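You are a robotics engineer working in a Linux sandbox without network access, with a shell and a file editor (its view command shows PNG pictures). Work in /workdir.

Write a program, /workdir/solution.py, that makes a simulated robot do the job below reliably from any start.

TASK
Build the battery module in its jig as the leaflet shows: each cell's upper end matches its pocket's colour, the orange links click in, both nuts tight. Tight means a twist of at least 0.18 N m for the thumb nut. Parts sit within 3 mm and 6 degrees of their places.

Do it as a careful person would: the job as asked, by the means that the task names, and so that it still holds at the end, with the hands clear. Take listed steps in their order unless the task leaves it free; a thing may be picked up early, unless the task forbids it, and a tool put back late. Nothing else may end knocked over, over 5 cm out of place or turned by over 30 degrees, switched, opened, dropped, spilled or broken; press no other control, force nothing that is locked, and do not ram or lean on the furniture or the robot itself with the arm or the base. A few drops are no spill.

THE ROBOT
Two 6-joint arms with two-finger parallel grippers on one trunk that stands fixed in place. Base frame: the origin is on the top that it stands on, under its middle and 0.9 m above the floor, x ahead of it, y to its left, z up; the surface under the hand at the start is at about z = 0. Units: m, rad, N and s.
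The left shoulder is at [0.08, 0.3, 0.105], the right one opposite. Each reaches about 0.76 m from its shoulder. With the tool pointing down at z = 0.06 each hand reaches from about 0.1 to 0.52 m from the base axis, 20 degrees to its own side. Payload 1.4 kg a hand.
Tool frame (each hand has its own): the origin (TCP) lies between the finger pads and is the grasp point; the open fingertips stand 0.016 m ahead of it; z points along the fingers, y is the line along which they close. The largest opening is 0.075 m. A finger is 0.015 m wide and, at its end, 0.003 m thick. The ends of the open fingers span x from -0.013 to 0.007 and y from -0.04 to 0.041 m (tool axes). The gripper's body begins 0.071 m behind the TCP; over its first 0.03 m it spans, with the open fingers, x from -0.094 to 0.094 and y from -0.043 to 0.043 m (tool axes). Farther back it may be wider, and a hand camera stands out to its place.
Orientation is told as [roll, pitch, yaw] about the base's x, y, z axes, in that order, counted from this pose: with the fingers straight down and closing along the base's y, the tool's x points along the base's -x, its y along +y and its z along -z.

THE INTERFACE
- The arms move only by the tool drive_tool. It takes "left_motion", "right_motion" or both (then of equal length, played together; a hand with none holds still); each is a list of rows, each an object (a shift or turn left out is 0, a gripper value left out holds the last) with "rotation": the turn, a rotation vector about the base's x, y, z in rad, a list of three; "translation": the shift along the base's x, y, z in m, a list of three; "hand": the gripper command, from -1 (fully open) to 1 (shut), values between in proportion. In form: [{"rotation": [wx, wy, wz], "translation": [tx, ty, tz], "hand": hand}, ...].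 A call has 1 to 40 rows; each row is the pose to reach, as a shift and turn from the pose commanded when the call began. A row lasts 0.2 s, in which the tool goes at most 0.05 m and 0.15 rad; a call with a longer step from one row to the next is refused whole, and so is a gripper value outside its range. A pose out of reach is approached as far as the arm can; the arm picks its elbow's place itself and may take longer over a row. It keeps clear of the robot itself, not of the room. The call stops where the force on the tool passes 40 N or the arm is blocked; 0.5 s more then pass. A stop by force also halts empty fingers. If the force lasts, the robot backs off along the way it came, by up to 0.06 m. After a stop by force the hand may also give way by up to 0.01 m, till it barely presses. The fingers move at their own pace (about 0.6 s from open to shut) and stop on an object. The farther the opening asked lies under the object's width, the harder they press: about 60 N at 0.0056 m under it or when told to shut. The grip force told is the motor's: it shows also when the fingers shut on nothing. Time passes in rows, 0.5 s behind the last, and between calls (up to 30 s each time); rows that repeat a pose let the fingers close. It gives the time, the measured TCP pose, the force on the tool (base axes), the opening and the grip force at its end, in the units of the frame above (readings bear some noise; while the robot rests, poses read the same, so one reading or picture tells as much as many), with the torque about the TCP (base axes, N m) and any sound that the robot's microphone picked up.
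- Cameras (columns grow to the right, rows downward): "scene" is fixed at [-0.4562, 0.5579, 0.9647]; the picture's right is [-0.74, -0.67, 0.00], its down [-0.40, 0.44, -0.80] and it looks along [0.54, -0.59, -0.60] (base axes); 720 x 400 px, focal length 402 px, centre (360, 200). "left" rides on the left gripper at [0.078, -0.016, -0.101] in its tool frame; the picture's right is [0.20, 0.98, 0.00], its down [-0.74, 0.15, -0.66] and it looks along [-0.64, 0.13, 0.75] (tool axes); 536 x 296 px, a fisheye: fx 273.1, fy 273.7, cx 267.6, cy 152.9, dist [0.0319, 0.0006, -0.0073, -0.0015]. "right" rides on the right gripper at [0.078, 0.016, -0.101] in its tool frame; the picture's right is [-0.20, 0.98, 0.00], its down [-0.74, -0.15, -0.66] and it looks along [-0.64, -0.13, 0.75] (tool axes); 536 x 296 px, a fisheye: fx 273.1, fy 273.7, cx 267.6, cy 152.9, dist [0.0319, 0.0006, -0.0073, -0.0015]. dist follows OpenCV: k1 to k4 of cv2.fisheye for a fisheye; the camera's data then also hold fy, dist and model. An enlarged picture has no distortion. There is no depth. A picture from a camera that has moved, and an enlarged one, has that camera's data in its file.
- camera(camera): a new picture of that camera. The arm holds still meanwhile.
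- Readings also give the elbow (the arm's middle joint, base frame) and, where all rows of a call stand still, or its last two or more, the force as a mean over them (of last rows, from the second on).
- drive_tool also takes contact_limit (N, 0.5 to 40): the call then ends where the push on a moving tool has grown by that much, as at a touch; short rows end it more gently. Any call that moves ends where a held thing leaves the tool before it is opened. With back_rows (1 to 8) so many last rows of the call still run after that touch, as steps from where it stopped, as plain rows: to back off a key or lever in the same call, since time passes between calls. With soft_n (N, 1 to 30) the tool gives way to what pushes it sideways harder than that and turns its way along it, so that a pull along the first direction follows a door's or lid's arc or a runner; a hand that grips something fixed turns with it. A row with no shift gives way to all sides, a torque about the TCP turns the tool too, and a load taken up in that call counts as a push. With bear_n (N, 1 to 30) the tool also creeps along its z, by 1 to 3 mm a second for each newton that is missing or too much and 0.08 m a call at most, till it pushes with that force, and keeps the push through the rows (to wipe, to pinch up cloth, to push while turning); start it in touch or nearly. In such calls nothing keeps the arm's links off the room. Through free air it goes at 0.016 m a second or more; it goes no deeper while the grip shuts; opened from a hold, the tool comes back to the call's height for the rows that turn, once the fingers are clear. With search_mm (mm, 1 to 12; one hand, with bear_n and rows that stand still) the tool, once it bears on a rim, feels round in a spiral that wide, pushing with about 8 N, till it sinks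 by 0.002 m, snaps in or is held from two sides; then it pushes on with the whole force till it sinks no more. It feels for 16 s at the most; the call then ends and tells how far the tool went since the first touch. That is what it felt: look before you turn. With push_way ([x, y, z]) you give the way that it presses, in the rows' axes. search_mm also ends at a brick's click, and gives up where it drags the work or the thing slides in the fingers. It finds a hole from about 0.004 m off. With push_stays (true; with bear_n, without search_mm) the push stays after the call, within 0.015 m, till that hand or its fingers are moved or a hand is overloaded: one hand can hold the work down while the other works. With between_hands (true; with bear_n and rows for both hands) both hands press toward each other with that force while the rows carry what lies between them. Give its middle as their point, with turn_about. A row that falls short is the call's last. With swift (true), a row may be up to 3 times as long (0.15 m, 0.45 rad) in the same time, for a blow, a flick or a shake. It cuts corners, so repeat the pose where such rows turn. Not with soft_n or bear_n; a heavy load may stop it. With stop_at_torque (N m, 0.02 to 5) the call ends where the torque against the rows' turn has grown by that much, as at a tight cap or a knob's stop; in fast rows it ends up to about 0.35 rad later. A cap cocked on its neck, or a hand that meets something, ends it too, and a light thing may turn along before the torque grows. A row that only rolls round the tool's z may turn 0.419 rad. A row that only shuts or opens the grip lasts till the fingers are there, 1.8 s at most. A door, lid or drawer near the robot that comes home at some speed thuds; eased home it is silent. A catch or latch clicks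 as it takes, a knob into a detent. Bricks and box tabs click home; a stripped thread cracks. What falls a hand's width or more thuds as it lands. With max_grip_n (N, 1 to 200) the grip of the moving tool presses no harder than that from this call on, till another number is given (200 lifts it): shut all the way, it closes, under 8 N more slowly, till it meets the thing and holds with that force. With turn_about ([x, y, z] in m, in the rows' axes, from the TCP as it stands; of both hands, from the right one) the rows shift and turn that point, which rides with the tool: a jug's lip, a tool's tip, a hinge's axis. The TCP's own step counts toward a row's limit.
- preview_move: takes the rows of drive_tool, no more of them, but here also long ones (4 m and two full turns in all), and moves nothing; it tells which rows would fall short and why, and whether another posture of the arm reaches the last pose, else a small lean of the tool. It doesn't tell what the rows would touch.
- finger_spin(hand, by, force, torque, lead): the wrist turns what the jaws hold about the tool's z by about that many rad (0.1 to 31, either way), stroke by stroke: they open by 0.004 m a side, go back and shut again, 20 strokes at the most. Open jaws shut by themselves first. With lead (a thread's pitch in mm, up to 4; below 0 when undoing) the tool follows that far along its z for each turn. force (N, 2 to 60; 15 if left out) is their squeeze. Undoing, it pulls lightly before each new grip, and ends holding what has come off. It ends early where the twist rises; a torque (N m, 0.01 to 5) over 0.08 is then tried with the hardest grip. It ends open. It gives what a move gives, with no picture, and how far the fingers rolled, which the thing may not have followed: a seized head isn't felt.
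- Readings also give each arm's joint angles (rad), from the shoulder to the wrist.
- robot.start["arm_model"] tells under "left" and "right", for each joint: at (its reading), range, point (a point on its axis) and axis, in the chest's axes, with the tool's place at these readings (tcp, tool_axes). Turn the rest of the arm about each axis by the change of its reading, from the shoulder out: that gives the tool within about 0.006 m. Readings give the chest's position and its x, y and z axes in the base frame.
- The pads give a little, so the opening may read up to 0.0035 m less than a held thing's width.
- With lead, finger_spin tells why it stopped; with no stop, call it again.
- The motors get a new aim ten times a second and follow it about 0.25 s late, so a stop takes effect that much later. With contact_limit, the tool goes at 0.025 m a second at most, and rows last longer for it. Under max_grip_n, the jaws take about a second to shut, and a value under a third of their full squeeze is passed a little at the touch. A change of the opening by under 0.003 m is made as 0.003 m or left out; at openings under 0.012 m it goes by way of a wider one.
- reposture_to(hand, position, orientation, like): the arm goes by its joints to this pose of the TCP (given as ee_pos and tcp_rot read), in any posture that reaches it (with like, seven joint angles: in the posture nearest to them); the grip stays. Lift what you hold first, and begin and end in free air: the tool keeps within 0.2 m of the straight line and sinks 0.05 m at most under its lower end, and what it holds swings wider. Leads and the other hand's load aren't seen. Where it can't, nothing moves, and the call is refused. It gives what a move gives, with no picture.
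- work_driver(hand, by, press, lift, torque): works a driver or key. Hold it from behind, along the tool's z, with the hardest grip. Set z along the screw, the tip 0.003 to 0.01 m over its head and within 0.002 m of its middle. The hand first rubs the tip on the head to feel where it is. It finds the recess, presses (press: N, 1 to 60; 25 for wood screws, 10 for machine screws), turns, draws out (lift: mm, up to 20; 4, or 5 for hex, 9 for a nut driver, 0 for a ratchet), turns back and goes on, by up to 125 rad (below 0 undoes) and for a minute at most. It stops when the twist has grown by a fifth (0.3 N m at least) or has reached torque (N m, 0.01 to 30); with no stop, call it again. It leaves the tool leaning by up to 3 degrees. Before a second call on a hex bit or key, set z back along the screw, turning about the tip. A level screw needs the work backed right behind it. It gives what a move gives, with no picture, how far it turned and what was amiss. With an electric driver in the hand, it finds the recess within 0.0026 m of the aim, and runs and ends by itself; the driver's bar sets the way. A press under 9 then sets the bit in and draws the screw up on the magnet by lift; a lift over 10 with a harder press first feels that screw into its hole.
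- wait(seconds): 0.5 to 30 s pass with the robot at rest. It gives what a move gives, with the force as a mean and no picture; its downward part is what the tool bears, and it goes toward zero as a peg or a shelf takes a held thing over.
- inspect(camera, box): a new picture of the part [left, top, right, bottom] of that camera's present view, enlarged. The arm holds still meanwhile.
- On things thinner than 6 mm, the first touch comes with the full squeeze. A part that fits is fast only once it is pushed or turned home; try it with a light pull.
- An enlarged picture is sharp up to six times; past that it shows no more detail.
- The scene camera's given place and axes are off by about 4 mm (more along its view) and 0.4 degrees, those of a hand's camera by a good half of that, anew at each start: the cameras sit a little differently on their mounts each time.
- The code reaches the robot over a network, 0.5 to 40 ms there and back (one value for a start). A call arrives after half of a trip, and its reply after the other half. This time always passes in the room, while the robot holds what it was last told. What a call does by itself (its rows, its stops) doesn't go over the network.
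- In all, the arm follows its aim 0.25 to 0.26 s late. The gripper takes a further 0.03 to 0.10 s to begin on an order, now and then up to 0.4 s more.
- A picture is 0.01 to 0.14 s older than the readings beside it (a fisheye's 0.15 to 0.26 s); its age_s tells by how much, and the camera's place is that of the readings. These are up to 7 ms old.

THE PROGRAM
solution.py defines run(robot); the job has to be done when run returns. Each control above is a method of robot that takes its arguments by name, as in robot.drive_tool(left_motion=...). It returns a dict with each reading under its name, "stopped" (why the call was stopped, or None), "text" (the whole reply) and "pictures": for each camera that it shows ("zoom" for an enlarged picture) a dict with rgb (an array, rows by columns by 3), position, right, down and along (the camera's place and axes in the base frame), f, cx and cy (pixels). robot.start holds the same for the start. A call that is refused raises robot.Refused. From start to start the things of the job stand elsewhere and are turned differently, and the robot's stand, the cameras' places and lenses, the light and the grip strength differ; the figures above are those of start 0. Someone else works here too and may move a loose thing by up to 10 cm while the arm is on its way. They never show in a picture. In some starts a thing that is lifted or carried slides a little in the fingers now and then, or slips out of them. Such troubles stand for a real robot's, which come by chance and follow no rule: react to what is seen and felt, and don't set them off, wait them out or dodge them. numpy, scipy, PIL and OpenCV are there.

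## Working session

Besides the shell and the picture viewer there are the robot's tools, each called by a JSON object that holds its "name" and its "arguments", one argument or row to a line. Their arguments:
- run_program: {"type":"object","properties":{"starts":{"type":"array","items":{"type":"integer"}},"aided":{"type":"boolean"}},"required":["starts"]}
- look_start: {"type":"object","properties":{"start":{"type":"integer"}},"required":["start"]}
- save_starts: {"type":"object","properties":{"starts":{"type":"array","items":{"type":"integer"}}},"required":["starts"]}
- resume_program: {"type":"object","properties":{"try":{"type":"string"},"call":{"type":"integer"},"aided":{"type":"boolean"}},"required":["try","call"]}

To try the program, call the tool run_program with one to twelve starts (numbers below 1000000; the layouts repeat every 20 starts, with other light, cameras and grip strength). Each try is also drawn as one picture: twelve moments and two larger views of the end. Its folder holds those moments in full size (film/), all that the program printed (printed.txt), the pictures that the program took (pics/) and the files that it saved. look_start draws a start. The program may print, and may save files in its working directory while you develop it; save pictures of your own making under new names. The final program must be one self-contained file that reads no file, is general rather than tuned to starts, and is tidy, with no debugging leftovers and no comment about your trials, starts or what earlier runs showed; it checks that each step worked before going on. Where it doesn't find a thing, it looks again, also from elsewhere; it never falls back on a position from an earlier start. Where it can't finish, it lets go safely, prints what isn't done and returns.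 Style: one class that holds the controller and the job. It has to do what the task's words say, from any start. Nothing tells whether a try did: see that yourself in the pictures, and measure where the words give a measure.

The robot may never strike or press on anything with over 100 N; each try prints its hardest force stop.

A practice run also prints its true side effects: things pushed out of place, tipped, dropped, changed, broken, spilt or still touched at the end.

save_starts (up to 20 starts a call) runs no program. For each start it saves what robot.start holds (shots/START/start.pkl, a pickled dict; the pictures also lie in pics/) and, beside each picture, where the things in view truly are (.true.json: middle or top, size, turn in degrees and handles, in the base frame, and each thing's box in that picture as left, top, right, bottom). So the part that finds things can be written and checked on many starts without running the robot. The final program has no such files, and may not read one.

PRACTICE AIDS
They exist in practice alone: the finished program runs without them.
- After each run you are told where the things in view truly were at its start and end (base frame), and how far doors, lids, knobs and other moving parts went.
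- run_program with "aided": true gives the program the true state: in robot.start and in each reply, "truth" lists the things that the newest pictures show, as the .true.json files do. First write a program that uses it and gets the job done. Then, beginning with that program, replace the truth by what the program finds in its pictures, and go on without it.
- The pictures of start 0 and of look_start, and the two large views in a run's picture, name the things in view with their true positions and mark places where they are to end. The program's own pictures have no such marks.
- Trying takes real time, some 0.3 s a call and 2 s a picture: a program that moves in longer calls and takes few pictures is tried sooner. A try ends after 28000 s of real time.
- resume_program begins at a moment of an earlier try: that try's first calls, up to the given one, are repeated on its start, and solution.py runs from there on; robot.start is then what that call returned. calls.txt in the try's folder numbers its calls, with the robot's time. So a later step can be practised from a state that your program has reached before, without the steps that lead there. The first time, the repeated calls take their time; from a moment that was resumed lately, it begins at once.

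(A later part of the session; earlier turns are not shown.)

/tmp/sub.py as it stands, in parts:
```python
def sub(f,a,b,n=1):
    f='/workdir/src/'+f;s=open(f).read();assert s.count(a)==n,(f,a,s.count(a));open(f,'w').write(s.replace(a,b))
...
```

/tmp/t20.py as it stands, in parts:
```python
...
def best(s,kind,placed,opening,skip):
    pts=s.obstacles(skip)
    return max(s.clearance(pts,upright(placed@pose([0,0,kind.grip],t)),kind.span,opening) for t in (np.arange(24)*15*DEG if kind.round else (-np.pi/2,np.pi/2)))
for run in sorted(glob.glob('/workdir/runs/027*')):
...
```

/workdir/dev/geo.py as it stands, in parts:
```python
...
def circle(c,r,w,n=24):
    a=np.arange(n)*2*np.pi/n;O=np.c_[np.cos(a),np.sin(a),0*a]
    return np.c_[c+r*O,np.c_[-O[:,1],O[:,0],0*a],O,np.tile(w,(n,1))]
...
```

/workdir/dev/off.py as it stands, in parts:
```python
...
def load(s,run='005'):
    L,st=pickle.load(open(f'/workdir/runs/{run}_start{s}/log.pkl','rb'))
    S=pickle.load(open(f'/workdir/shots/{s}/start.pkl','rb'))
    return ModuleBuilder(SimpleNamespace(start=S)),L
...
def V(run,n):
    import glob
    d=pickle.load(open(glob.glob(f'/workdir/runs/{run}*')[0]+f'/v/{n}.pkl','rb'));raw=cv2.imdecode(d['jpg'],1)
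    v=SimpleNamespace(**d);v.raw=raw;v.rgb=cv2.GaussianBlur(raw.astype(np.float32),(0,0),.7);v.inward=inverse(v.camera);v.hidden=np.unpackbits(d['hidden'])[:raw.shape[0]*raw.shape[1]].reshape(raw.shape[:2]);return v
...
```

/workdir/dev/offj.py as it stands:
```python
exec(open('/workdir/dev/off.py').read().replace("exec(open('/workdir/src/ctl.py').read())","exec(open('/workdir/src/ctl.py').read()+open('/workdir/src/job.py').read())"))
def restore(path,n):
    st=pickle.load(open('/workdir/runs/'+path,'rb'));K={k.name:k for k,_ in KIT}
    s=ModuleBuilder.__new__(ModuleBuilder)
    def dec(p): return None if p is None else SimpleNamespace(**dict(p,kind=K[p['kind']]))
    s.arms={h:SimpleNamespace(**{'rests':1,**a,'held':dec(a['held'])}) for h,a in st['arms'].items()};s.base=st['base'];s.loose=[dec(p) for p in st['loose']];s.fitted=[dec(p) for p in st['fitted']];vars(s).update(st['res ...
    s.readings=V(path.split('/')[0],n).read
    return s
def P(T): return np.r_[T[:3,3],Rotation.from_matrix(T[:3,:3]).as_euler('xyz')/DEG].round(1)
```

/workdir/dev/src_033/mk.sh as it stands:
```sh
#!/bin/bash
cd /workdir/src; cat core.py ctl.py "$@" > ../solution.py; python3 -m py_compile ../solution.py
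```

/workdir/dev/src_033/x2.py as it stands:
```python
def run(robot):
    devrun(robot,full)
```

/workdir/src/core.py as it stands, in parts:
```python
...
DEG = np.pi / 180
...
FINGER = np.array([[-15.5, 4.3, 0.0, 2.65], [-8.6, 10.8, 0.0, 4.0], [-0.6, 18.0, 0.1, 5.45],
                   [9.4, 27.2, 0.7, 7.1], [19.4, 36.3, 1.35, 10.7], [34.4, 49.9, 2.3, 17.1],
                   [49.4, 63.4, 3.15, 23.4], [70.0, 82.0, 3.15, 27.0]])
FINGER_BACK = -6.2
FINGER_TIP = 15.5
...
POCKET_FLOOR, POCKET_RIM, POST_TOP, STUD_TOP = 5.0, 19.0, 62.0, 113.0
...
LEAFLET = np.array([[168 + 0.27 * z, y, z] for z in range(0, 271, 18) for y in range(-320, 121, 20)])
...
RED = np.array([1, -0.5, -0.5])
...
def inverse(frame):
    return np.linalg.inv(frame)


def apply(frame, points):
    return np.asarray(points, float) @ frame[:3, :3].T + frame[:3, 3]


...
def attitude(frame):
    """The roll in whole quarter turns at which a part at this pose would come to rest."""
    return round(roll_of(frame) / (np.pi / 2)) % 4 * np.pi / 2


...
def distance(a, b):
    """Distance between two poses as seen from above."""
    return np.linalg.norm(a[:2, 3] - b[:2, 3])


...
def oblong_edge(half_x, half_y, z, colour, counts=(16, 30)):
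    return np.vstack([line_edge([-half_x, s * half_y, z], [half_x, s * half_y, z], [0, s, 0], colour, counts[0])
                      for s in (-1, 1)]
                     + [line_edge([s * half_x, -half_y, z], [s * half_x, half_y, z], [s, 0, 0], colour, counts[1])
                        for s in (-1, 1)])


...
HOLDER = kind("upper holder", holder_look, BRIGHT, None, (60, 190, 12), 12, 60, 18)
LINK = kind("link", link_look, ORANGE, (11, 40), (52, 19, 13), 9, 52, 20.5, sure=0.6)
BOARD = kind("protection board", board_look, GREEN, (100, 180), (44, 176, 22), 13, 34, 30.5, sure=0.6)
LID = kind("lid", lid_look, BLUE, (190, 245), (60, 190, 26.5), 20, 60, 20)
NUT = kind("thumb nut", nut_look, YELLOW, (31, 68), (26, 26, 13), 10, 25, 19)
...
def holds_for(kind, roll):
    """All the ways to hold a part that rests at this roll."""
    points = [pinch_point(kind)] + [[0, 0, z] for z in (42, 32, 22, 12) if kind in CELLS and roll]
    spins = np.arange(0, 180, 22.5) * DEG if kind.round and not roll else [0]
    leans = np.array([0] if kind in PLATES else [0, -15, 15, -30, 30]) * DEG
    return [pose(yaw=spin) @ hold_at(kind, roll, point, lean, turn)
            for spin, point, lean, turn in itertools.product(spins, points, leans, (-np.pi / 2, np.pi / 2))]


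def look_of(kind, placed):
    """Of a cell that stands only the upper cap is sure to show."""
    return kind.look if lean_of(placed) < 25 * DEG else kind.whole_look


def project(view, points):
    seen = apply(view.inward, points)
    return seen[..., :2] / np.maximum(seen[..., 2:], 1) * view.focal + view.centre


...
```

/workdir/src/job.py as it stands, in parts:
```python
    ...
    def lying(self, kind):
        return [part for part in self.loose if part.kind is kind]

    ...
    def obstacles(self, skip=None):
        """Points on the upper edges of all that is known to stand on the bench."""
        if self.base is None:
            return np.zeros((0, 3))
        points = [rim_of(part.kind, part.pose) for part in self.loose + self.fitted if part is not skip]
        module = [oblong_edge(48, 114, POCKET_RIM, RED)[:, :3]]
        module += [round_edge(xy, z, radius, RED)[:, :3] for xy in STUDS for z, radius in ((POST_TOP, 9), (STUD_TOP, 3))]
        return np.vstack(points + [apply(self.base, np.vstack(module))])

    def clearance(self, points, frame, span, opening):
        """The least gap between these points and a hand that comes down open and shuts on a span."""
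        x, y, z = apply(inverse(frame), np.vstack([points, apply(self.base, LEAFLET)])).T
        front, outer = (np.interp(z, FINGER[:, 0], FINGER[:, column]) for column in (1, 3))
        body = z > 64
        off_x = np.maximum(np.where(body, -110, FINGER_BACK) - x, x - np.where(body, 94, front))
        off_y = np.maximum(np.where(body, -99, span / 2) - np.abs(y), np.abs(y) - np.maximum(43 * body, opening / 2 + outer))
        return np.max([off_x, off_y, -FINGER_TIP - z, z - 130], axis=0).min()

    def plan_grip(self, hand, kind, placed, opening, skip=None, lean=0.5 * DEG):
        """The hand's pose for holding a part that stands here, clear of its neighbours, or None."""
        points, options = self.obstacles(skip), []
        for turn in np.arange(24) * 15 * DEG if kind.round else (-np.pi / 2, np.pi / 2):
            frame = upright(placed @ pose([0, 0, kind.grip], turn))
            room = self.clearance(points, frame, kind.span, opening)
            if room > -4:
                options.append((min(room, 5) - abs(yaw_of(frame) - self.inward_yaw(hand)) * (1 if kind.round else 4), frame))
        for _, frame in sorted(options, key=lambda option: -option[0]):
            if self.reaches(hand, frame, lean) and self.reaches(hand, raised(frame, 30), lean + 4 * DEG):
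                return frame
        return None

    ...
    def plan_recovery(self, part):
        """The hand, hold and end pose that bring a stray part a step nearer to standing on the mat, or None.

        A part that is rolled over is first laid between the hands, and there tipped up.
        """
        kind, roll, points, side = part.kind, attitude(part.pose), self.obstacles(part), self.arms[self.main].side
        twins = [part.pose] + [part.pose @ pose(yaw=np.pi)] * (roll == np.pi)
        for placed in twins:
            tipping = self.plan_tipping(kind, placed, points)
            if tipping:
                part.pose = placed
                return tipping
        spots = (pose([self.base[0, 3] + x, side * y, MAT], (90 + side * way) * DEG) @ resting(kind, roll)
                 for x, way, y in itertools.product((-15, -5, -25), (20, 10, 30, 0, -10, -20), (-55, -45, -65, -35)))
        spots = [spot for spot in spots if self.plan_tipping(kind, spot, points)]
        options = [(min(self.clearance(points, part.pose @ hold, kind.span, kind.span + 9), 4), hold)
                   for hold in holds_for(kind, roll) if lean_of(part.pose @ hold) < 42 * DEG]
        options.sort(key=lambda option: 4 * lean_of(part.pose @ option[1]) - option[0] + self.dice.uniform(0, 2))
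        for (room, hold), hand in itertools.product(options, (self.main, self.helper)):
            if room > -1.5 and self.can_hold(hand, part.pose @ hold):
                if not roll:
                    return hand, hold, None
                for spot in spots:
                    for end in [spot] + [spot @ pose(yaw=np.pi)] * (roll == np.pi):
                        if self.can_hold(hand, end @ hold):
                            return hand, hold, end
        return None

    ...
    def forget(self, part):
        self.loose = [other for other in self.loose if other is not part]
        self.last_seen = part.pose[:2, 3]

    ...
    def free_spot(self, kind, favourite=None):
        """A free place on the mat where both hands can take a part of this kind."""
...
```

```bash
cd /workdir; python3 - <<'EOF'
import json,glob
for f in sorted(glob.glob('shots/*/pics/*scene*.true.json')+glob.glob('shots/*/*scene*.true.json'))[:3]:
    d=json.load(open(f));print(f)
    for t in (d if isinstance(d,list) else d.get('things',d)):
        if not any(w in t['name'] for w in('cell','link')): print('  ',{k:v for k,v in t.items() if k!='box'})
EOF
```

```text
shots/0/pics/000_scene.true.json
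   {'name': 'protection board', 'centre': [0.386, 0.329, 0.023], 'size': [0.176, 0.044, 0.022], 'yaw': -90.0, 'tilt': 0, 'foot_top_z': [0.012, 0.034]}
   {'name': 'module lid', 'centre': [0.382, -0.214, 0.026], 'size': [0.19, 0.06, 0.027], 'yaw': -90.0, 'tilt': 0, 'foot_top_z': [0.012, 0.039]}
shots/1/pics/000_scene.true.json
   {'name': 'protection board', 'centre': [0.386, 0.329, 0.023], 'size': [0.176, 0.044, 0.022], 'yaw': -90.0, 'tilt': 0, 'foot_top_z': [0.012, 0.034]}
   {'name': 'module lid', 'centre': [0.382, -0.214, 0.026], 'size': [0.19, 0.06, 0.027], 'yaw': -90.0, 'tilt': 0, 'foot_top_z': [0.012, 0.039]}
shots/10/pics/000_scene.true.json
   {'name': 'protection board', 'centre': [0.386, 0.329, 0.023], 'size': [0.176, 0.044, 0.022], 'yaw': -90.0, 'tilt': 0, 'foot_top_z': [0.012, 0.034]}
   {'name': 'module lid', 'centre': [0.382, -0.214, 0.026], 'size': [0.19, 0.06, 0.027], 'yaw': -90.0, 'tilt': 0, 'foot_top_z': [0.012, 0.039]}
```

View /workdir/start0/pics/000_scene.png

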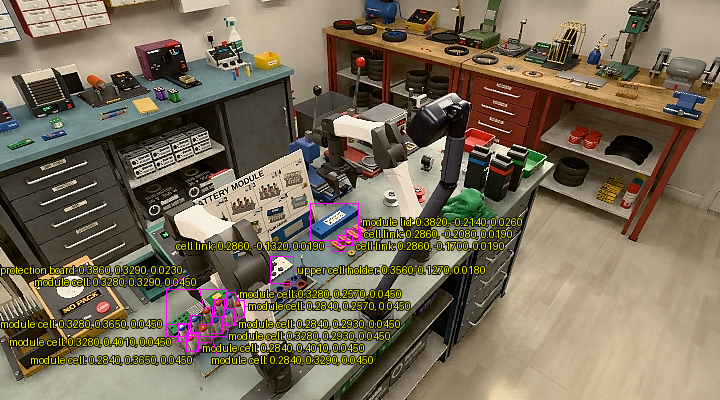

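```bash
cd /workdir; cat > /tmp/e2.py <<'EOF'
exec(open('/tmp/sub.py').read())
import re
s=open('/workdir/src/job.py').read()
i=s.index('    def clearance(');j=s.index('    def plan_grip(')
s=s[:i]+s[j:]
s=s.replace('self.clearance(','clearance(')
open('/workdir/src/job.py','w').write(s)
sub('core.py','''def look_of(kind, placed):''','''def clearance(points, frame, span, opening):
    """The least gap between these points and a hand that comes down open to this pose and shuts on a span."""
    x, y, z = apply(inverse(frame), points).T
    front, outer = (np.interp(z, FINGER[:, 0], FINGER[:, column]) for column in (1, 3))
    body = z > 64
    off_x = np.maximum(np.where(body, -110, FINGER_BACK) - x, x - np.where(body, 94, front))
    off_y = np.maximum(np.where(body, -99, span / 2) - np.abs(y), np.abs(y) - np.maximum(43 * body, opening / 2 + outer))
    return np.max([off_x, off_y, -FINGER_TIP - z, z - 130], axis=0).min()


def look_of(kind, placed):''')
sub('job.py','''        kind, roll, points, side = part.kind, attitude(part.pose), self.obstacles(part), self.arms[self.main].side
''','''        kind, roll, side = part.kind, attitude(part.pose), self.arms[self.main].side
        points = np.vstack([self.obstacles(part), apply(self.base, LEAFLET)])
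''')
sub('core.py','[0, -15, 15, -30, 30]) * DEG','[0, -15, 15, -30, 30] + [-39, 39] * (kind is NUT)) * DEG')
EOF
python3 /tmp/e2.py; sed -i 's/s\.clearance(/clearance(/g' /tmp/t20.py; python3 /tmp/t20.py | sed 's/np.float64//g' | grep -v "^    " | tail -24
```

```text
027_start116 fit_lid {'thumb': (27.7)} [] 0.02
027_start117 survey {'red c': (5.4), 'blue ': (5.3), 'prote': (7.8), 'upper': (9.8), 'link': (11.7), 'thumb': (10.9), 'lid': (28.2)} [] 0.22
027_start118 survey {'red c': (5.3), 'blue ': (5.4), 'prote': (8.2), 'upper': (9.5), 'link': (11.4), 'lid': (29.0), 'thumb': (11.2)} [] 0.2
027_start118 fit_cells {'prote': (71.8), 'upper': (8.0), 'link': (11.4), 'lid': (29.0), 'thumb': (11.2)} [] 0.09
027_start118 fit_holder {'prote': (71.8), 'link': (11.4), 'lid': (29.0), 'thumb': (11.2)} [] 0.08
027_start118 fit_links {'prote': (73.4), 'lid': (105.0), 'thumb': (31.1)} [] 0.04
027_start118 fit_board {'lid': (105.0), 'thumb': (31.1)} [] 0.03
027_start118 fit_lid {'thumb': (28.4)} [] 0.02
027_start119 survey {'red c': (5.4), 'blue ': (5.5), 'prote': (7.9), 'upper': (8.4), 'link': (11.0), 'thumb': (11.8), 'lid': (28.4)} [] 0.2
027_start119 fit_cells {'prote': (73.0), 'upper': (8.5), 'link': (11.0), 'thumb': (11.8), 'lid': (28.4)} [] 0.09
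027_start119 fit_holder {'prote': (73.3), 'link': (11.0), 'thumb': (11.8), 'lid': (28.4)} [] 0.08
027_start119 fit_links {'prote': (73.5), 'thumb': (30.2), 'lid': (105.3)} [] 0.04
027_start119 fit_board {'thumb': (30.2), 'lid': (105.3)} [] 0.03
027_start119 fit_lid {'thumb': (25.4)} [] 0.02
(268, 15) True None None
(268, 5) True None ('right', array([268. ,  -3.7,  29.2,   0. , -39. ,  90. ]))
(268, -5) True None ('right', array([271.3, -13. ,  29.2,   0. , -39. , 112.5]))
(240, 10) True None ('right', array([243.3,   2. ,  29.2,   0. ,  39. , -67.5]))
(205, 100) True None ('left', array([197. , 103.3,  29.2,  -0. , -39. , -22.5]))
(205, 160) True None ('left', array([198.4, 160. ,  29.9,  -0. , -30. ,   0. ]))
(335, 100) True None ('left', array([338.3, 108. ,  29.2,   0. ,  39. ,  67.5]))
(335, 160) True None ('left', array([338.3, 168. ,  29.2,   0. ,  39. ,  67.5]))
(268, 255) True None ('left', array([264.7, 263. ,  29.2,  -0. ,  39. , 112.5]))
[269.4 127.6  12.7  -0.2  -0.1   0.3]
```

```bash
cd /workdir; cat dev/off.py | head -40; cat > /tmp/t21.py <<'EOF'
exec(open('/workdir/dev/offj.py').read())
ims=[]
for run,n in (('025_start31',4),('025_start31',6),('033_start31',14),('025_start31',8)):
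    v=V(run,n);b=v.base if v.base is not None else None
    im=np.clip(v.rgb,0,255).astype(np.uint8).copy();k=640/im.shape[1];im=cv2.resize(im,None,fx=k,fy=k)
    for hx,hy,z,c in ((48,114,19,(255,0,255)),(36,101,12,(0,255,0))):
        for p in project(v,apply(b,oblong_edge(hx,hy,z,RED)[:,:3]))*k: cv2.circle(im,tuple(int(x) for x in p),1,c,-1)
    ims.append(cv2.resize(im,(640,int(im.shape[0]))))
H=max(i.shape[0] for i in ims);ims=[np.vstack([i,np.zeros((H-i.shape[0],640,3),np.uint8)]) for i in ims]
cv2.imwrite('/tmp/m.png',np.vstack([np.hstack(ims[:2]),np.hstack(ims[2:])])[:,:,::-1])
EOF
python3 /tmp/t21.py
```

```text
import pickle,sys,time
exec(open('/workdir/src/core.py').read());exec(open('/workdir/src/ctl.py').read())
np.set_printoptions(precision=2,suppress=True,linewidth=170)
def load(s,run='005'):
    L,st=pickle.load(open(f'/workdir/runs/{run}_start{s}/log.pkl','rb'))
    S=pickle.load(open(f'/workdir/shots/{s}/start.pkl','rb'))
    return ModuleBuilder(SimpleNamespace(start=S)),L
def vw(b,l): b.readings=l['read'];return b.new_view(l['h'],l['pic'])
def draw(view,items=(),sc=1.,mask=False,gam=1):
    im=(255*(np.clip(view.rgb[...,::-1],0,255)/255)**gam).astype(np.uint8)
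    if mask:im[view.hidden>0]=im[view.hidden>0]//2+np.uint8([60,0,60])
    im=cv2.resize(im,None,fx=sc,fy=sc,interpolation=cv2.INTER_CUBIC if sc>1 else cv2.INTER_AREA)
    for look,T in items:
        P=look(apply(inverse(T),view.camera[:3,3]))[:,:3] if callable(look) else look
        for u in project(view,apply(T,P)):
            if np.abs(u).max()<3000: cv2.circle(im,tuple(np.round(((u+.5)*sc-.5)*16).astype(int)),12,(0,255,0),-1,cv2.LINE_AA,4)
    return im
def grid(ims,cols,out='/tmp/m.png'):
    ims=list(ims)+[np.zeros_like(ims[0])]*(-len(ims)%cols);cv2.imwrite(out,np.vstack([np.hstack(ims[i:i+cols]) for i in range(0,len(ims),cols)]))
def V(run,n):
    import glob
    d=pickle.load(open(glob.glob(f'/workdir/runs/{run}*')[0]+f'/v/{n}.pkl','rb'));raw=cv2.imdecode(d['jpg'],1)
    v=SimpleNamespace(**d);v.raw=raw;v.rgb=cv2.GaussianBlur(raw.astype(np.float32),(0,0),.7);v.inward=inverse(v.camera);v.hidden=np.unpackbits(d['hidden'])[:raw.shape[0]*raw.shape[1]].reshape(raw.shape[:2]);return v
def show(run,ns,cols,sc=.7,gam=1,out='/tmp/m.png'):
    ims=[]
    for n in ns:
        v=V(run,n);v.rgb=v.raw;im=draw(v,sc=sc,gam=gam);cv2.putText(im,f'{n} {v.tag}',(3,14),0,.45,(0,255,255),1);ims.append(im)
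    grid(ims,cols,out)
def bundle(views,model,par,T0,free,sig=(.5,.5,.4,.1*DEG,.1*DEG,.2*DEG),Ws=(12,8,5,3,2,2),thr=None):
    par=dict(par);n=len(free);x=np.r_[[par[k] for k in free],np.zeros(3+6*len(views))]
    def un(x):
        g=SimpleNamespace(**dict(par,**dict(zip(free,x))));T=T0@pose(x[n:n+2],x[n+2])
        return g,[T@from_twist(x[n+3+6*j:][:6]) for j in range(len(views))]
    for W in Ws:
        g,Ts=un(x);ms=[]
        for v,T in zip(views,Ts):
            eye=apply(inverse(T),v.camera[:3,3]);E=model(g,eye);k=in_sight(v,project(v,apply(T,E[:,:3])));P,q,nn,ok=match_edges(v,E,T,W);ms.append((eye,np.where(k)[0][ok],q[ok],nn[ok]))
        def f(x):
            g,Ts=un(x);r=np.concatenate([((project(v,apply(T,model(g,eye)[i,:3]))-q)*nn).sum(1) for v,T,(eye,i,q,nn) in zip(views,Ts,ms)]);c=W/6
            return np.r_[np.sign(r)*c*np.sqrt(np.log1p((r/c)**2)),(x[n+3:].reshape(-1,6)/sig).ravel()*.5,(x[:n]-[par[k] for k in free])*.02]
```

View /tmp/m.png

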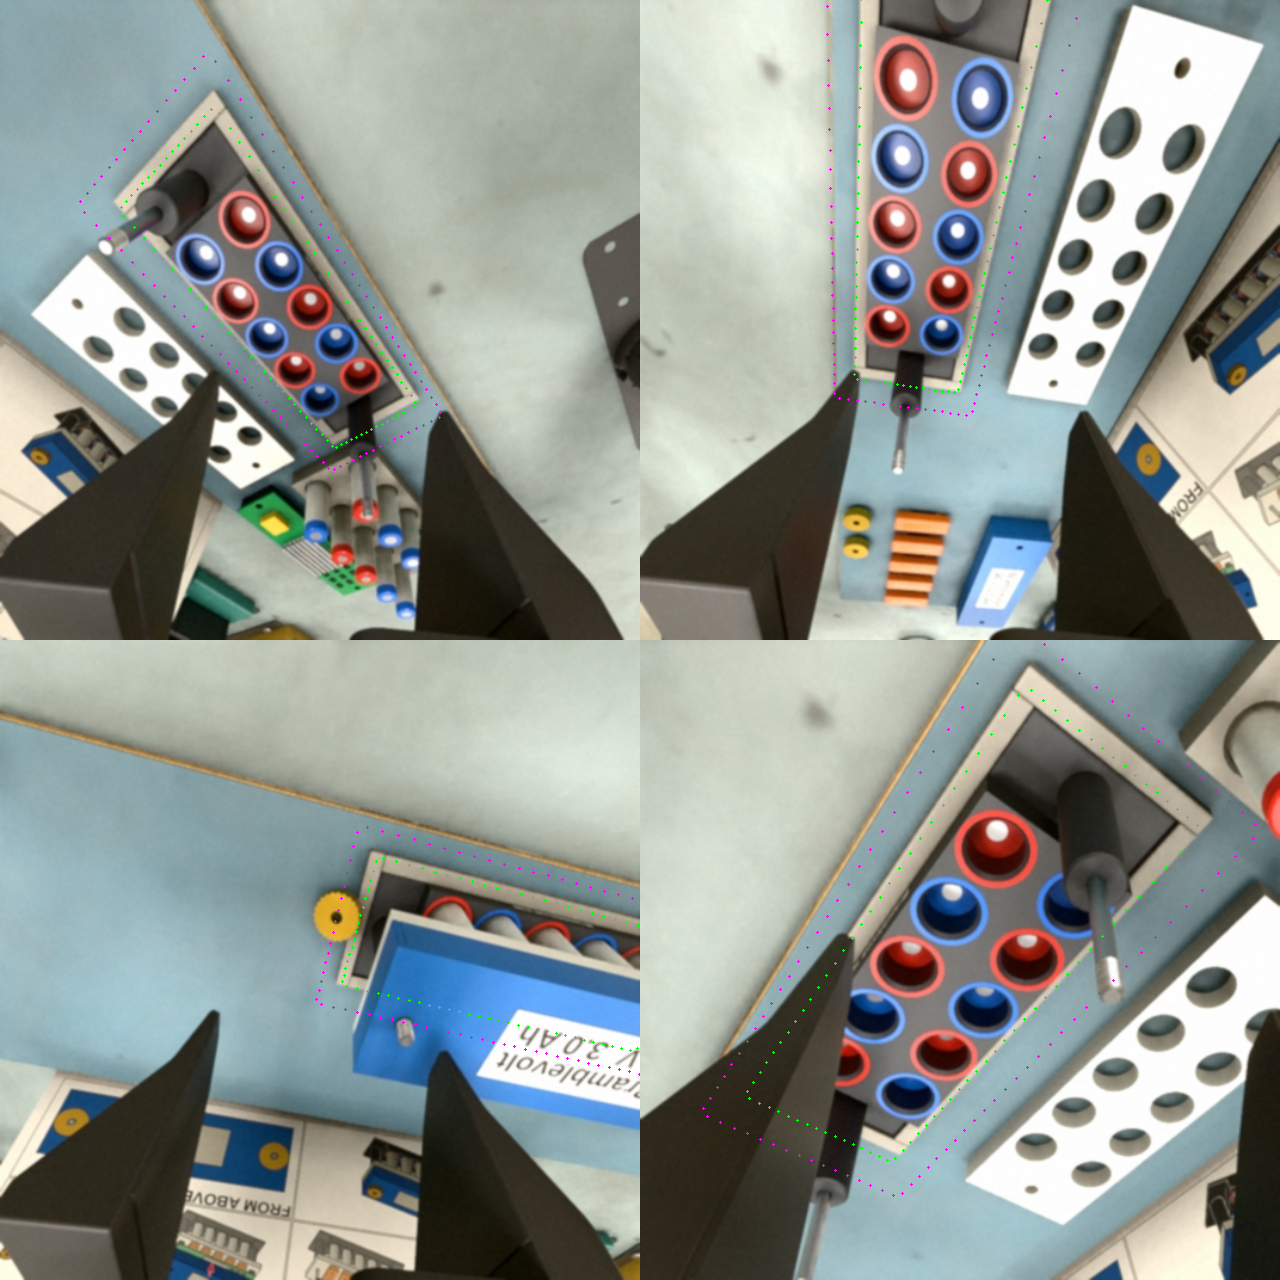

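```bash
cd /workdir; cat > /tmp/t22.py <<'EOF'
exec(open('/workdir/dev/offj.py').read())
for run in ('027_start114','027_start118','027_start119'):
  out=[]
  for ck,k in (('fit_holder',LINK),('fit_board',LID),('fit_lid',NUT),('fit_links',BOARD),('fit_cells',HOLDER)):
    s=restore(run+f'/ck_{ck}.pkl',20);s.forget(min(s.lying(k),key=lambda p:distance(p.pose,s.base)));out.append((k.name[:4],P(s.free_spot(k))[[0,1,5]].tolist()))
  print(out)
EOF
python3 /tmp/t22.py
python3 - <<'EOF'
exec(open('/tmp/sub.py').read())
sub('job.py','''        module = [oblong_edge(48, 114, POCKET_RIM, RED)[:, :3]]
''','''        module = [oblong_edge(*corner, RED)[:, :3] for corner in ((39, 104, 10), (31, 72, POCKET_RIM))]
''')
EOF
python3 /tmp/t22.py; python3 /tmp/t20.py | sed 's/np.float64//g' | tail -17
```

```text
[('link', [240.0, -70.0, -60.2]), ('lid', [320.0, -40.0, -60.2]), ('thum', [280.0, -40.0, -60.2]), ('prot', [260.0, -50.0, -60.2]), ('uppe', [260.0, -50.0, -60.2])]
[('link', [240.0, -80.0, -60.2]), ('lid', [310.0, -50.0, -60.2]), ('thum', [250.0, -60.0, -60.2]), ('prot', [250.0, -60.0, -60.2]), ('uppe', [270.0, -50.0, -60.2])]
[('link', [240.0, -70.0, -60.2]), ('lid', [330.0, -40.0, -60.2]), ('thum', [270.0, -50.0, -60.2]), ('prot', [290.0, -40.0, -60.2]), ('uppe', [280.0, -50.0, -60.2])]
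[('link', [240.0, -70.0, -60.2]), ('lid', [310.0, -40.0, -60.2]), ('thum', [280.0, -40.0, -60.2]), ('prot', [240.0, -60.0, -60.2]), ('uppe', [250.0, -50.0, -60.2])]
[('link', [290.0, -50.0, -60.2]), ('lid', [320.0, -40.0, -60.2]), ('thum', [250.0, -60.0, -60.2]), ('prot', [240.0, -60.0, -60.2]), ('uppe', [240.0, -60.0, -60.2])]
[('link', [240.0, -70.0, -60.2]), ('lid', [320.0, -40.0, -60.2]), ('thum', [270.0, -50.0, -60.2]), ('prot', [240.0, -60.0, -60.2]), ('uppe', [280.0, -40.0, -60.2])]
027_start119 survey {'red c': (5.4), 'blue ': (5.5), 'prote': (7.9), 'upper': (19.0), 'link': (11.0), 'thumb': (11.8), 'lid': (28.4)} [] 0.19
    [((4.7), -60), ((17.8), -90), ((10.8), -90), ((12.0), -45), ((5.8), -90), ((0.3), 0), ((2.3), -90), ((0.9), -120), ((2.3), -90), ((2.3), -90)]
027_start119 fit_cells {'prote': (73.0), 'upper': (13.2), 'link': (11.0), 'thumb': (11.8), 'lid': (28.4)} [] 0.09
027_start119 fit_holder {'prote': (73.3), 'link': (11.0), 'thumb': (11.8), 'lid': (28.4)} [] 0.08
027_start119 fit_links {'prote': (73.5), 'thumb': (30.2), 'lid': (105.3)} [] 0.04
027_start119 fit_board {'thumb': (30.2), 'lid': (105.3)} [] 0.03
027_start119 fit_lid {'thumb': (25.4)} [] 0.02
(268, 15) True None ('right', array([268. ,   6.3,  29.2,   0. , -39. ,  90. ]))
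(268, 5) True None ('right', array([270.5,  -1.1,  29.9,   0. ,  30. , -67.5]))
(268, -5) True None ('right', array([271.3, -13. ,  29.2,   0. , -39. , 112.5]))
(240, 10) True None ('right', array([236.7,   2. ,  29.2,  -0. , -39. ,  67.5]))
(205, 100) True None ('left', array([197. , 103.3,  29.2,  -0. , -39. , -22.5]))
(205, 160) True None ('left', array([198.4, 160. ,  29.9,  -0. , -30. ,   0. ]))
(335, 100) True None ('left', array([338.3, 108. ,  29.2,   0. ,  39. ,  67.5]))
(335, 160) True None ('left', array([338.3, 168. ,  29.2,   0. ,  39. ,  67.5]))
(268, 255) True None ('left', array([264.7, 263. ,  29.2,  -0. ,  39. , 112.5]))
[269.4 127.6  12.7  -0.2  -0.1   0.3]
```

```bash
cd /workdir/src; ./mk.sh job.py devtail.py x2.py
```

```text
(no output)
```

{"name": "run_program", "arguments": {
  "starts": [120,121,122,123]
}}

```text
start 120: the program ran to its end; ended at 1149 s after 906 calls; force stops 0; side effects: none; picture: runs/034_start120/film.png
truly, at the start (base frame, m): module cell middle [0.284, 0.401, 0.045], turned -90.0 degrees; module cell middle [0.284, 0.329, 0.045], turned -90.0 degrees; module cell middle [0.284, 0.365, 0.045], turned -90.0 degrees; module cell middle [0.284, 0.293, 0.045], turned -90.0 degrees; module cell middle [0.284, 0.257, 0.045], turned -90.0 degrees; module cell middle [0.328, 0.401, 0.045], turned -90.0 degrees; module cell middle [0.328, 0.329, 0.045], turned -90.0 degrees; module cell middle [0.328, 0.365, 0.045], turned -90.0 degrees; module cell middle [0.328, 0.293, 0.045], turned -90.0 degrees; module cell middle [0.328, 0.257, 0.045], turned -90.0 degrees; upper cell holder middle [0.356, 0.127, 0.018], turned -90.0 degrees; protection board middle [0.386, 0.329, 0.023], turned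 -90.0 degrees; module lid middle [0.382, -0.214, 0.026], turned -90.0 degrees; cell link middle [0.286, -0.132, 0.019], turned -90.0 degrees; cell link middle [0.286, -0.17, 0.019], turned -90.0 degrees; cell link middle [0.286, -0.208, 0.019], turned -90.0 degrees
truly, at the end (base frame, m): module cell middle [0.273, 0.155, 0.05], turned -90.0 degrees; module cell middle [0.284, 0.329, 0.045], turned -90.0 degrees; module cell middle [0.272, 0.099, 0.05], turned -45.0 degrees; module cell middle [0.284, 0.293, 0.045], turned -90.0 degrees; module cell middle [0.239, 0.072, 0.05], turned -84.0 degrees; module cell middle [0.328, 0.401, 0.045], turned -90.0 degrees; module cell middle [0.24, 0.184, 0.05], turned -69.0 degrees; module cell middle [0.328, 0.365, 0.045], turned -90.0 degrees; module cell middle [0.239, 0.127, 0.05], turned -136.0 degrees; module cell middle [0.239, 0.099, 0.05], turned -103.0 degrees; upper cell holder middle [0.356, 0.127, 0.018], turned -90.0 degrees; protection board middle [0.386, 0.329, 0.023], turned -90.0 degrees; module lid middle [0.382, -0.214, 0.026], turned -90.0 degrees; cell link middle [0.286, -0.132, 0.019], turned -90.0 degrees; cell link middle [0.286, -0.17, 0.019], turned -90.0 degrees; cell link middle [0.286, -0.208, 0.019], turned -90.0 degrees
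Stopped, since the blue cell does not stay in the fingers or in its place. Not done: cells, holder, links, board, lid, nuts.
cpu 88 pics 266

start 121: the program ran to its end; ended at 1539 s after 1074 calls; force stops 0; side effects: none; picture: runs/034_start121/film.png
truly, at the start (base frame, m): module cell middle [0.284, 0.401, 0.045], turned -90.0 degrees; module cell middle [0.284, 0.329, 0.045], turned -90.0 degrees; module cell middle [0.284, 0.365, 0.045], turned -90.0 degrees; module cell middle [0.284, 0.293, 0.045], turned -90.0 degrees; module cell middle [0.284, 0.257, 0.045], turned -90.0 degrees; module cell middle [0.328, 0.401, 0.045], turned -90.0 degrees; module cell middle [0.328, 0.329, 0.045], turned -90.0 degrees; module cell middle [0.328, 0.365, 0.045], turned -90.0 degrees; module cell middle [0.328, 0.293, 0.045], turned -90.0 degrees; module cell middle [0.328, 0.257, 0.045], turned -90.0 degrees; upper cell holder middle [0.356, 0.127, 0.018], turned -90.0 degrees; protection board middle [0.386, 0.329, 0.023], turned -90.0 degrees; module lid middle [0.382, -0.214, 0.026], turned -90.0 degrees; cell link middle [0.286, -0.132, 0.019], turned -90.0 degrees; cell link middle [0.286, -0.17, 0.019], turned -90.0 degrees; cell link middle [0.286, -0.208, 0.019], turned -90.0 degrees
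truly, at the end (base frame, m): module cell middle [0.273, 0.1, 0.05], turned -44.0 degrees; module cell middle [0.284, 0.329, 0.045], turned -90.0 degrees; module cell middle [0.233, -0.011, 0.021], turned 180.0 degrees; module cell middle [0.284, 0.293, 0.045], turned -90.0 degrees; module cell middle [0.24, 0.071, 0.05], turned -30.0 degrees; module cell middle [0.328, 0.401, 0.045], turned -90.0 degrees; module cell middle [0.24, 0.183, 0.05], turned -103.0 degrees; module cell middle [0.328, 0.365, 0.045], turned -90.0 degrees; module cell middle [0.24, 0.127, 0.05], turned -179.0 degrees; module cell middle [0.328, 0.257, 0.045], turned -90.0 degrees; upper cell holder middle [0.356, 0.127, 0.018], turned -90.0 degrees; protection board middle [0.386, 0.329, 0.023], turned -90.0 degrees; module lid middle [0.382, -0.214, 0.026], turned -90.0 degrees; cell link middle [0.286, -0.132, 0.019], turned -90.0 degrees; cell link middle [0.286, -0.17, 0.019], turned -90.0 degrees; cell link middle [0.286, -0.208, 0.019], turned -90.0 degrees
Stopped, since no red cell could be taken. Not done: cells, holder, links, board, lid, nuts.
cpu 179 pics 365

start 122: the program ran to its end; ended at 1826 s after 1203 calls; force stops 0; side effects: none; picture: runs/034_start122/film.png
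truly, at the start (base frame, m): module cell middle [0.284, 0.401, 0.045], turned -90.0 degrees; module cell middle [0.284, 0.329, 0.045], turned -90.0 degrees; module cell middle [0.284, 0.365, 0.045], turned -90.0 degrees; module cell middle [0.284, 0.293, 0.045], turned -90.0 degrees; module cell middle [0.284, 0.257, 0.045], turned -90.0 degrees; module cell middle [0.328, 0.401, 0.045], turned -90.0 degrees; module cell middle [0.328, 0.329, 0.045], turned -90.0 degrees; module cell middle [0.328, 0.365, 0.045], turned -90.0 degrees; module cell middle [0.328, 0.293, 0.045], turned -90.0 degrees; module cell middle [0.328, 0.257, 0.045], turned -90.0 degrees; upper cell holder middle [0.356, 0.127, 0.018], turned -90.0 degrees; protection board middle [0.386, 0.329, 0.023], turned -90.0 degrees; module lid middle [0.382, -0.214, 0.026], turned -90.0 degrees; cell link middle [0.286, -0.132, 0.019], turned -90.0 degrees; cell link middle [0.286, -0.17, 0.019], turned -90.0 degrees; cell link middle [0.286, -0.208, 0.019], turned -90.0 degrees
truly, at the end (base frame, m): module cell middle [0.284, 0.401, 0.045], turned -90.0 degrees; module cell middle [0.284, 0.329, 0.045], turned -90.0 degrees; module cell middle [0.253, -0.045, 0.021], turned -38.0 degrees; module cell middle [0.284, 0.293, 0.045], turned -90.0 degrees; module cell middle [0.24, 0.071, 0.05], turned -30.0 degrees; module cell middle [0.328, 0.401, 0.045], turned -90.0 degrees; module cell middle [0.24, 0.183, 0.05], turned -105.0 degrees; module cell middle [0.328, 0.365, 0.045], turned -90.0 degrees; module cell middle [0.24, 0.128, 0.05], turned -148.0 degrees; module cell middle [0.328, 0.257, 0.045], turned -90.0 degrees; upper cell holder middle [0.356, 0.127, 0.018], turned -90.0 degrees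; protection board middle [0.386, 0.329, 0.023], turned -90.0 degrees; module lid middle [0.382, -0.214, 0.026], turned -90.0 degrees; cell link middle [0.286, -0.132, 0.019], turned -90.0 degrees; cell link middle [0.286, -0.17, 0.019], turned -90.0 degrees; cell link middle [0.286, -0.208, 0.019], turned -90.0 degrees
Stopped, since the red cell does not stay in the fingers or in its place. Not done: cells, holder, links, board, lid, nuts.
cpu 232 pics 437

start 123: the program ran to its end; ended at 1280 s after 862 calls; force stops 0; side effects: none; picture: runs/034_start123/film.png
truly, at the start (base frame, m): module cell middle [0.284, 0.401, 0.045], turned -90.0 degrees; module cell middle [0.284, 0.329, 0.045], turned -90.0 degrees; module cell middle [0.284, 0.365, 0.045], turned -90.0 degrees; module cell middle [0.284, 0.293, 0.045], turned -90.0 degrees; module cell middle [0.284, 0.257, 0.045], turned -90.0 degrees; module cell middle [0.328, 0.401, 0.045], turned -90.0 degrees; module cell middle [0.328, 0.329, 0.045], turned -90.0 degrees; module cell middle [0.328, 0.365, 0.045], turned -90.0 degrees; module cell middle [0.328, 0.293, 0.045], turned -90.0 degrees; module cell middle [0.328, 0.257, 0.045], turned -90.0 degrees; upper cell holder middle [0.356, 0.127, 0.018], turned -90.0 degrees; protection board middle [0.386, 0.329, 0.023], turned -90.0 degrees; module lid middle [0.382, -0.214, 0.026], turned -90.0 degrees; cell link middle [0.286, -0.132, 0.019], turned -90.0 degrees; cell link middle [0.286, -0.17, 0.019], turned -90.0 degrees; cell link middle [0.286, -0.208, 0.019], turned -90.0 degrees
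truly, at the end (base frame, m): module cell middle [0.286, -0.004, 0.021], turned 46.0 degrees; module cell middle [0.284, 0.329, 0.045], turned -90.0 degrees; module cell middle [0.24, 0.183, 0.05], turned -91.0 degrees; module cell middle [0.284, 0.293, 0.045], turned -90.0 degrees; module cell middle [0.24, 0.072, 0.05], turned -90.0 degrees; module cell middle [0.328, 0.401, 0.045], turned -90.0 degrees; module cell middle [0.24, 0.128, 0.05], turned -90.0 degrees; module cell middle [0.328, 0.365, 0.045], turned -90.0 degrees; module cell middle [0.275, -0.069, 0.021], turned -157.0 degrees; module cell middle [0.328, 0.257, 0.045], turned -90.0 degrees; upper cell holder middle [0.356, 0.127, 0.018], turned -90.0 degrees; protection board middle [0.386, 0.329, 0.023], turned -90.0 degrees; module lid middle [0.382, -0.214, 0.026], turned -90.0 degrees; cell link middle [0.286, -0.132, 0.019], turned -90.0 degrees; cell link middle [0.286, -0.17, 0.019], turned -90.0 degrees; cell link middle [0.286, -0.208, 0.019], turned -90.0 degrees
Stopped, since no red cell could be taken. Not done: cells, holder, links, board, lid, nuts.
cpu 155 pics 303
```

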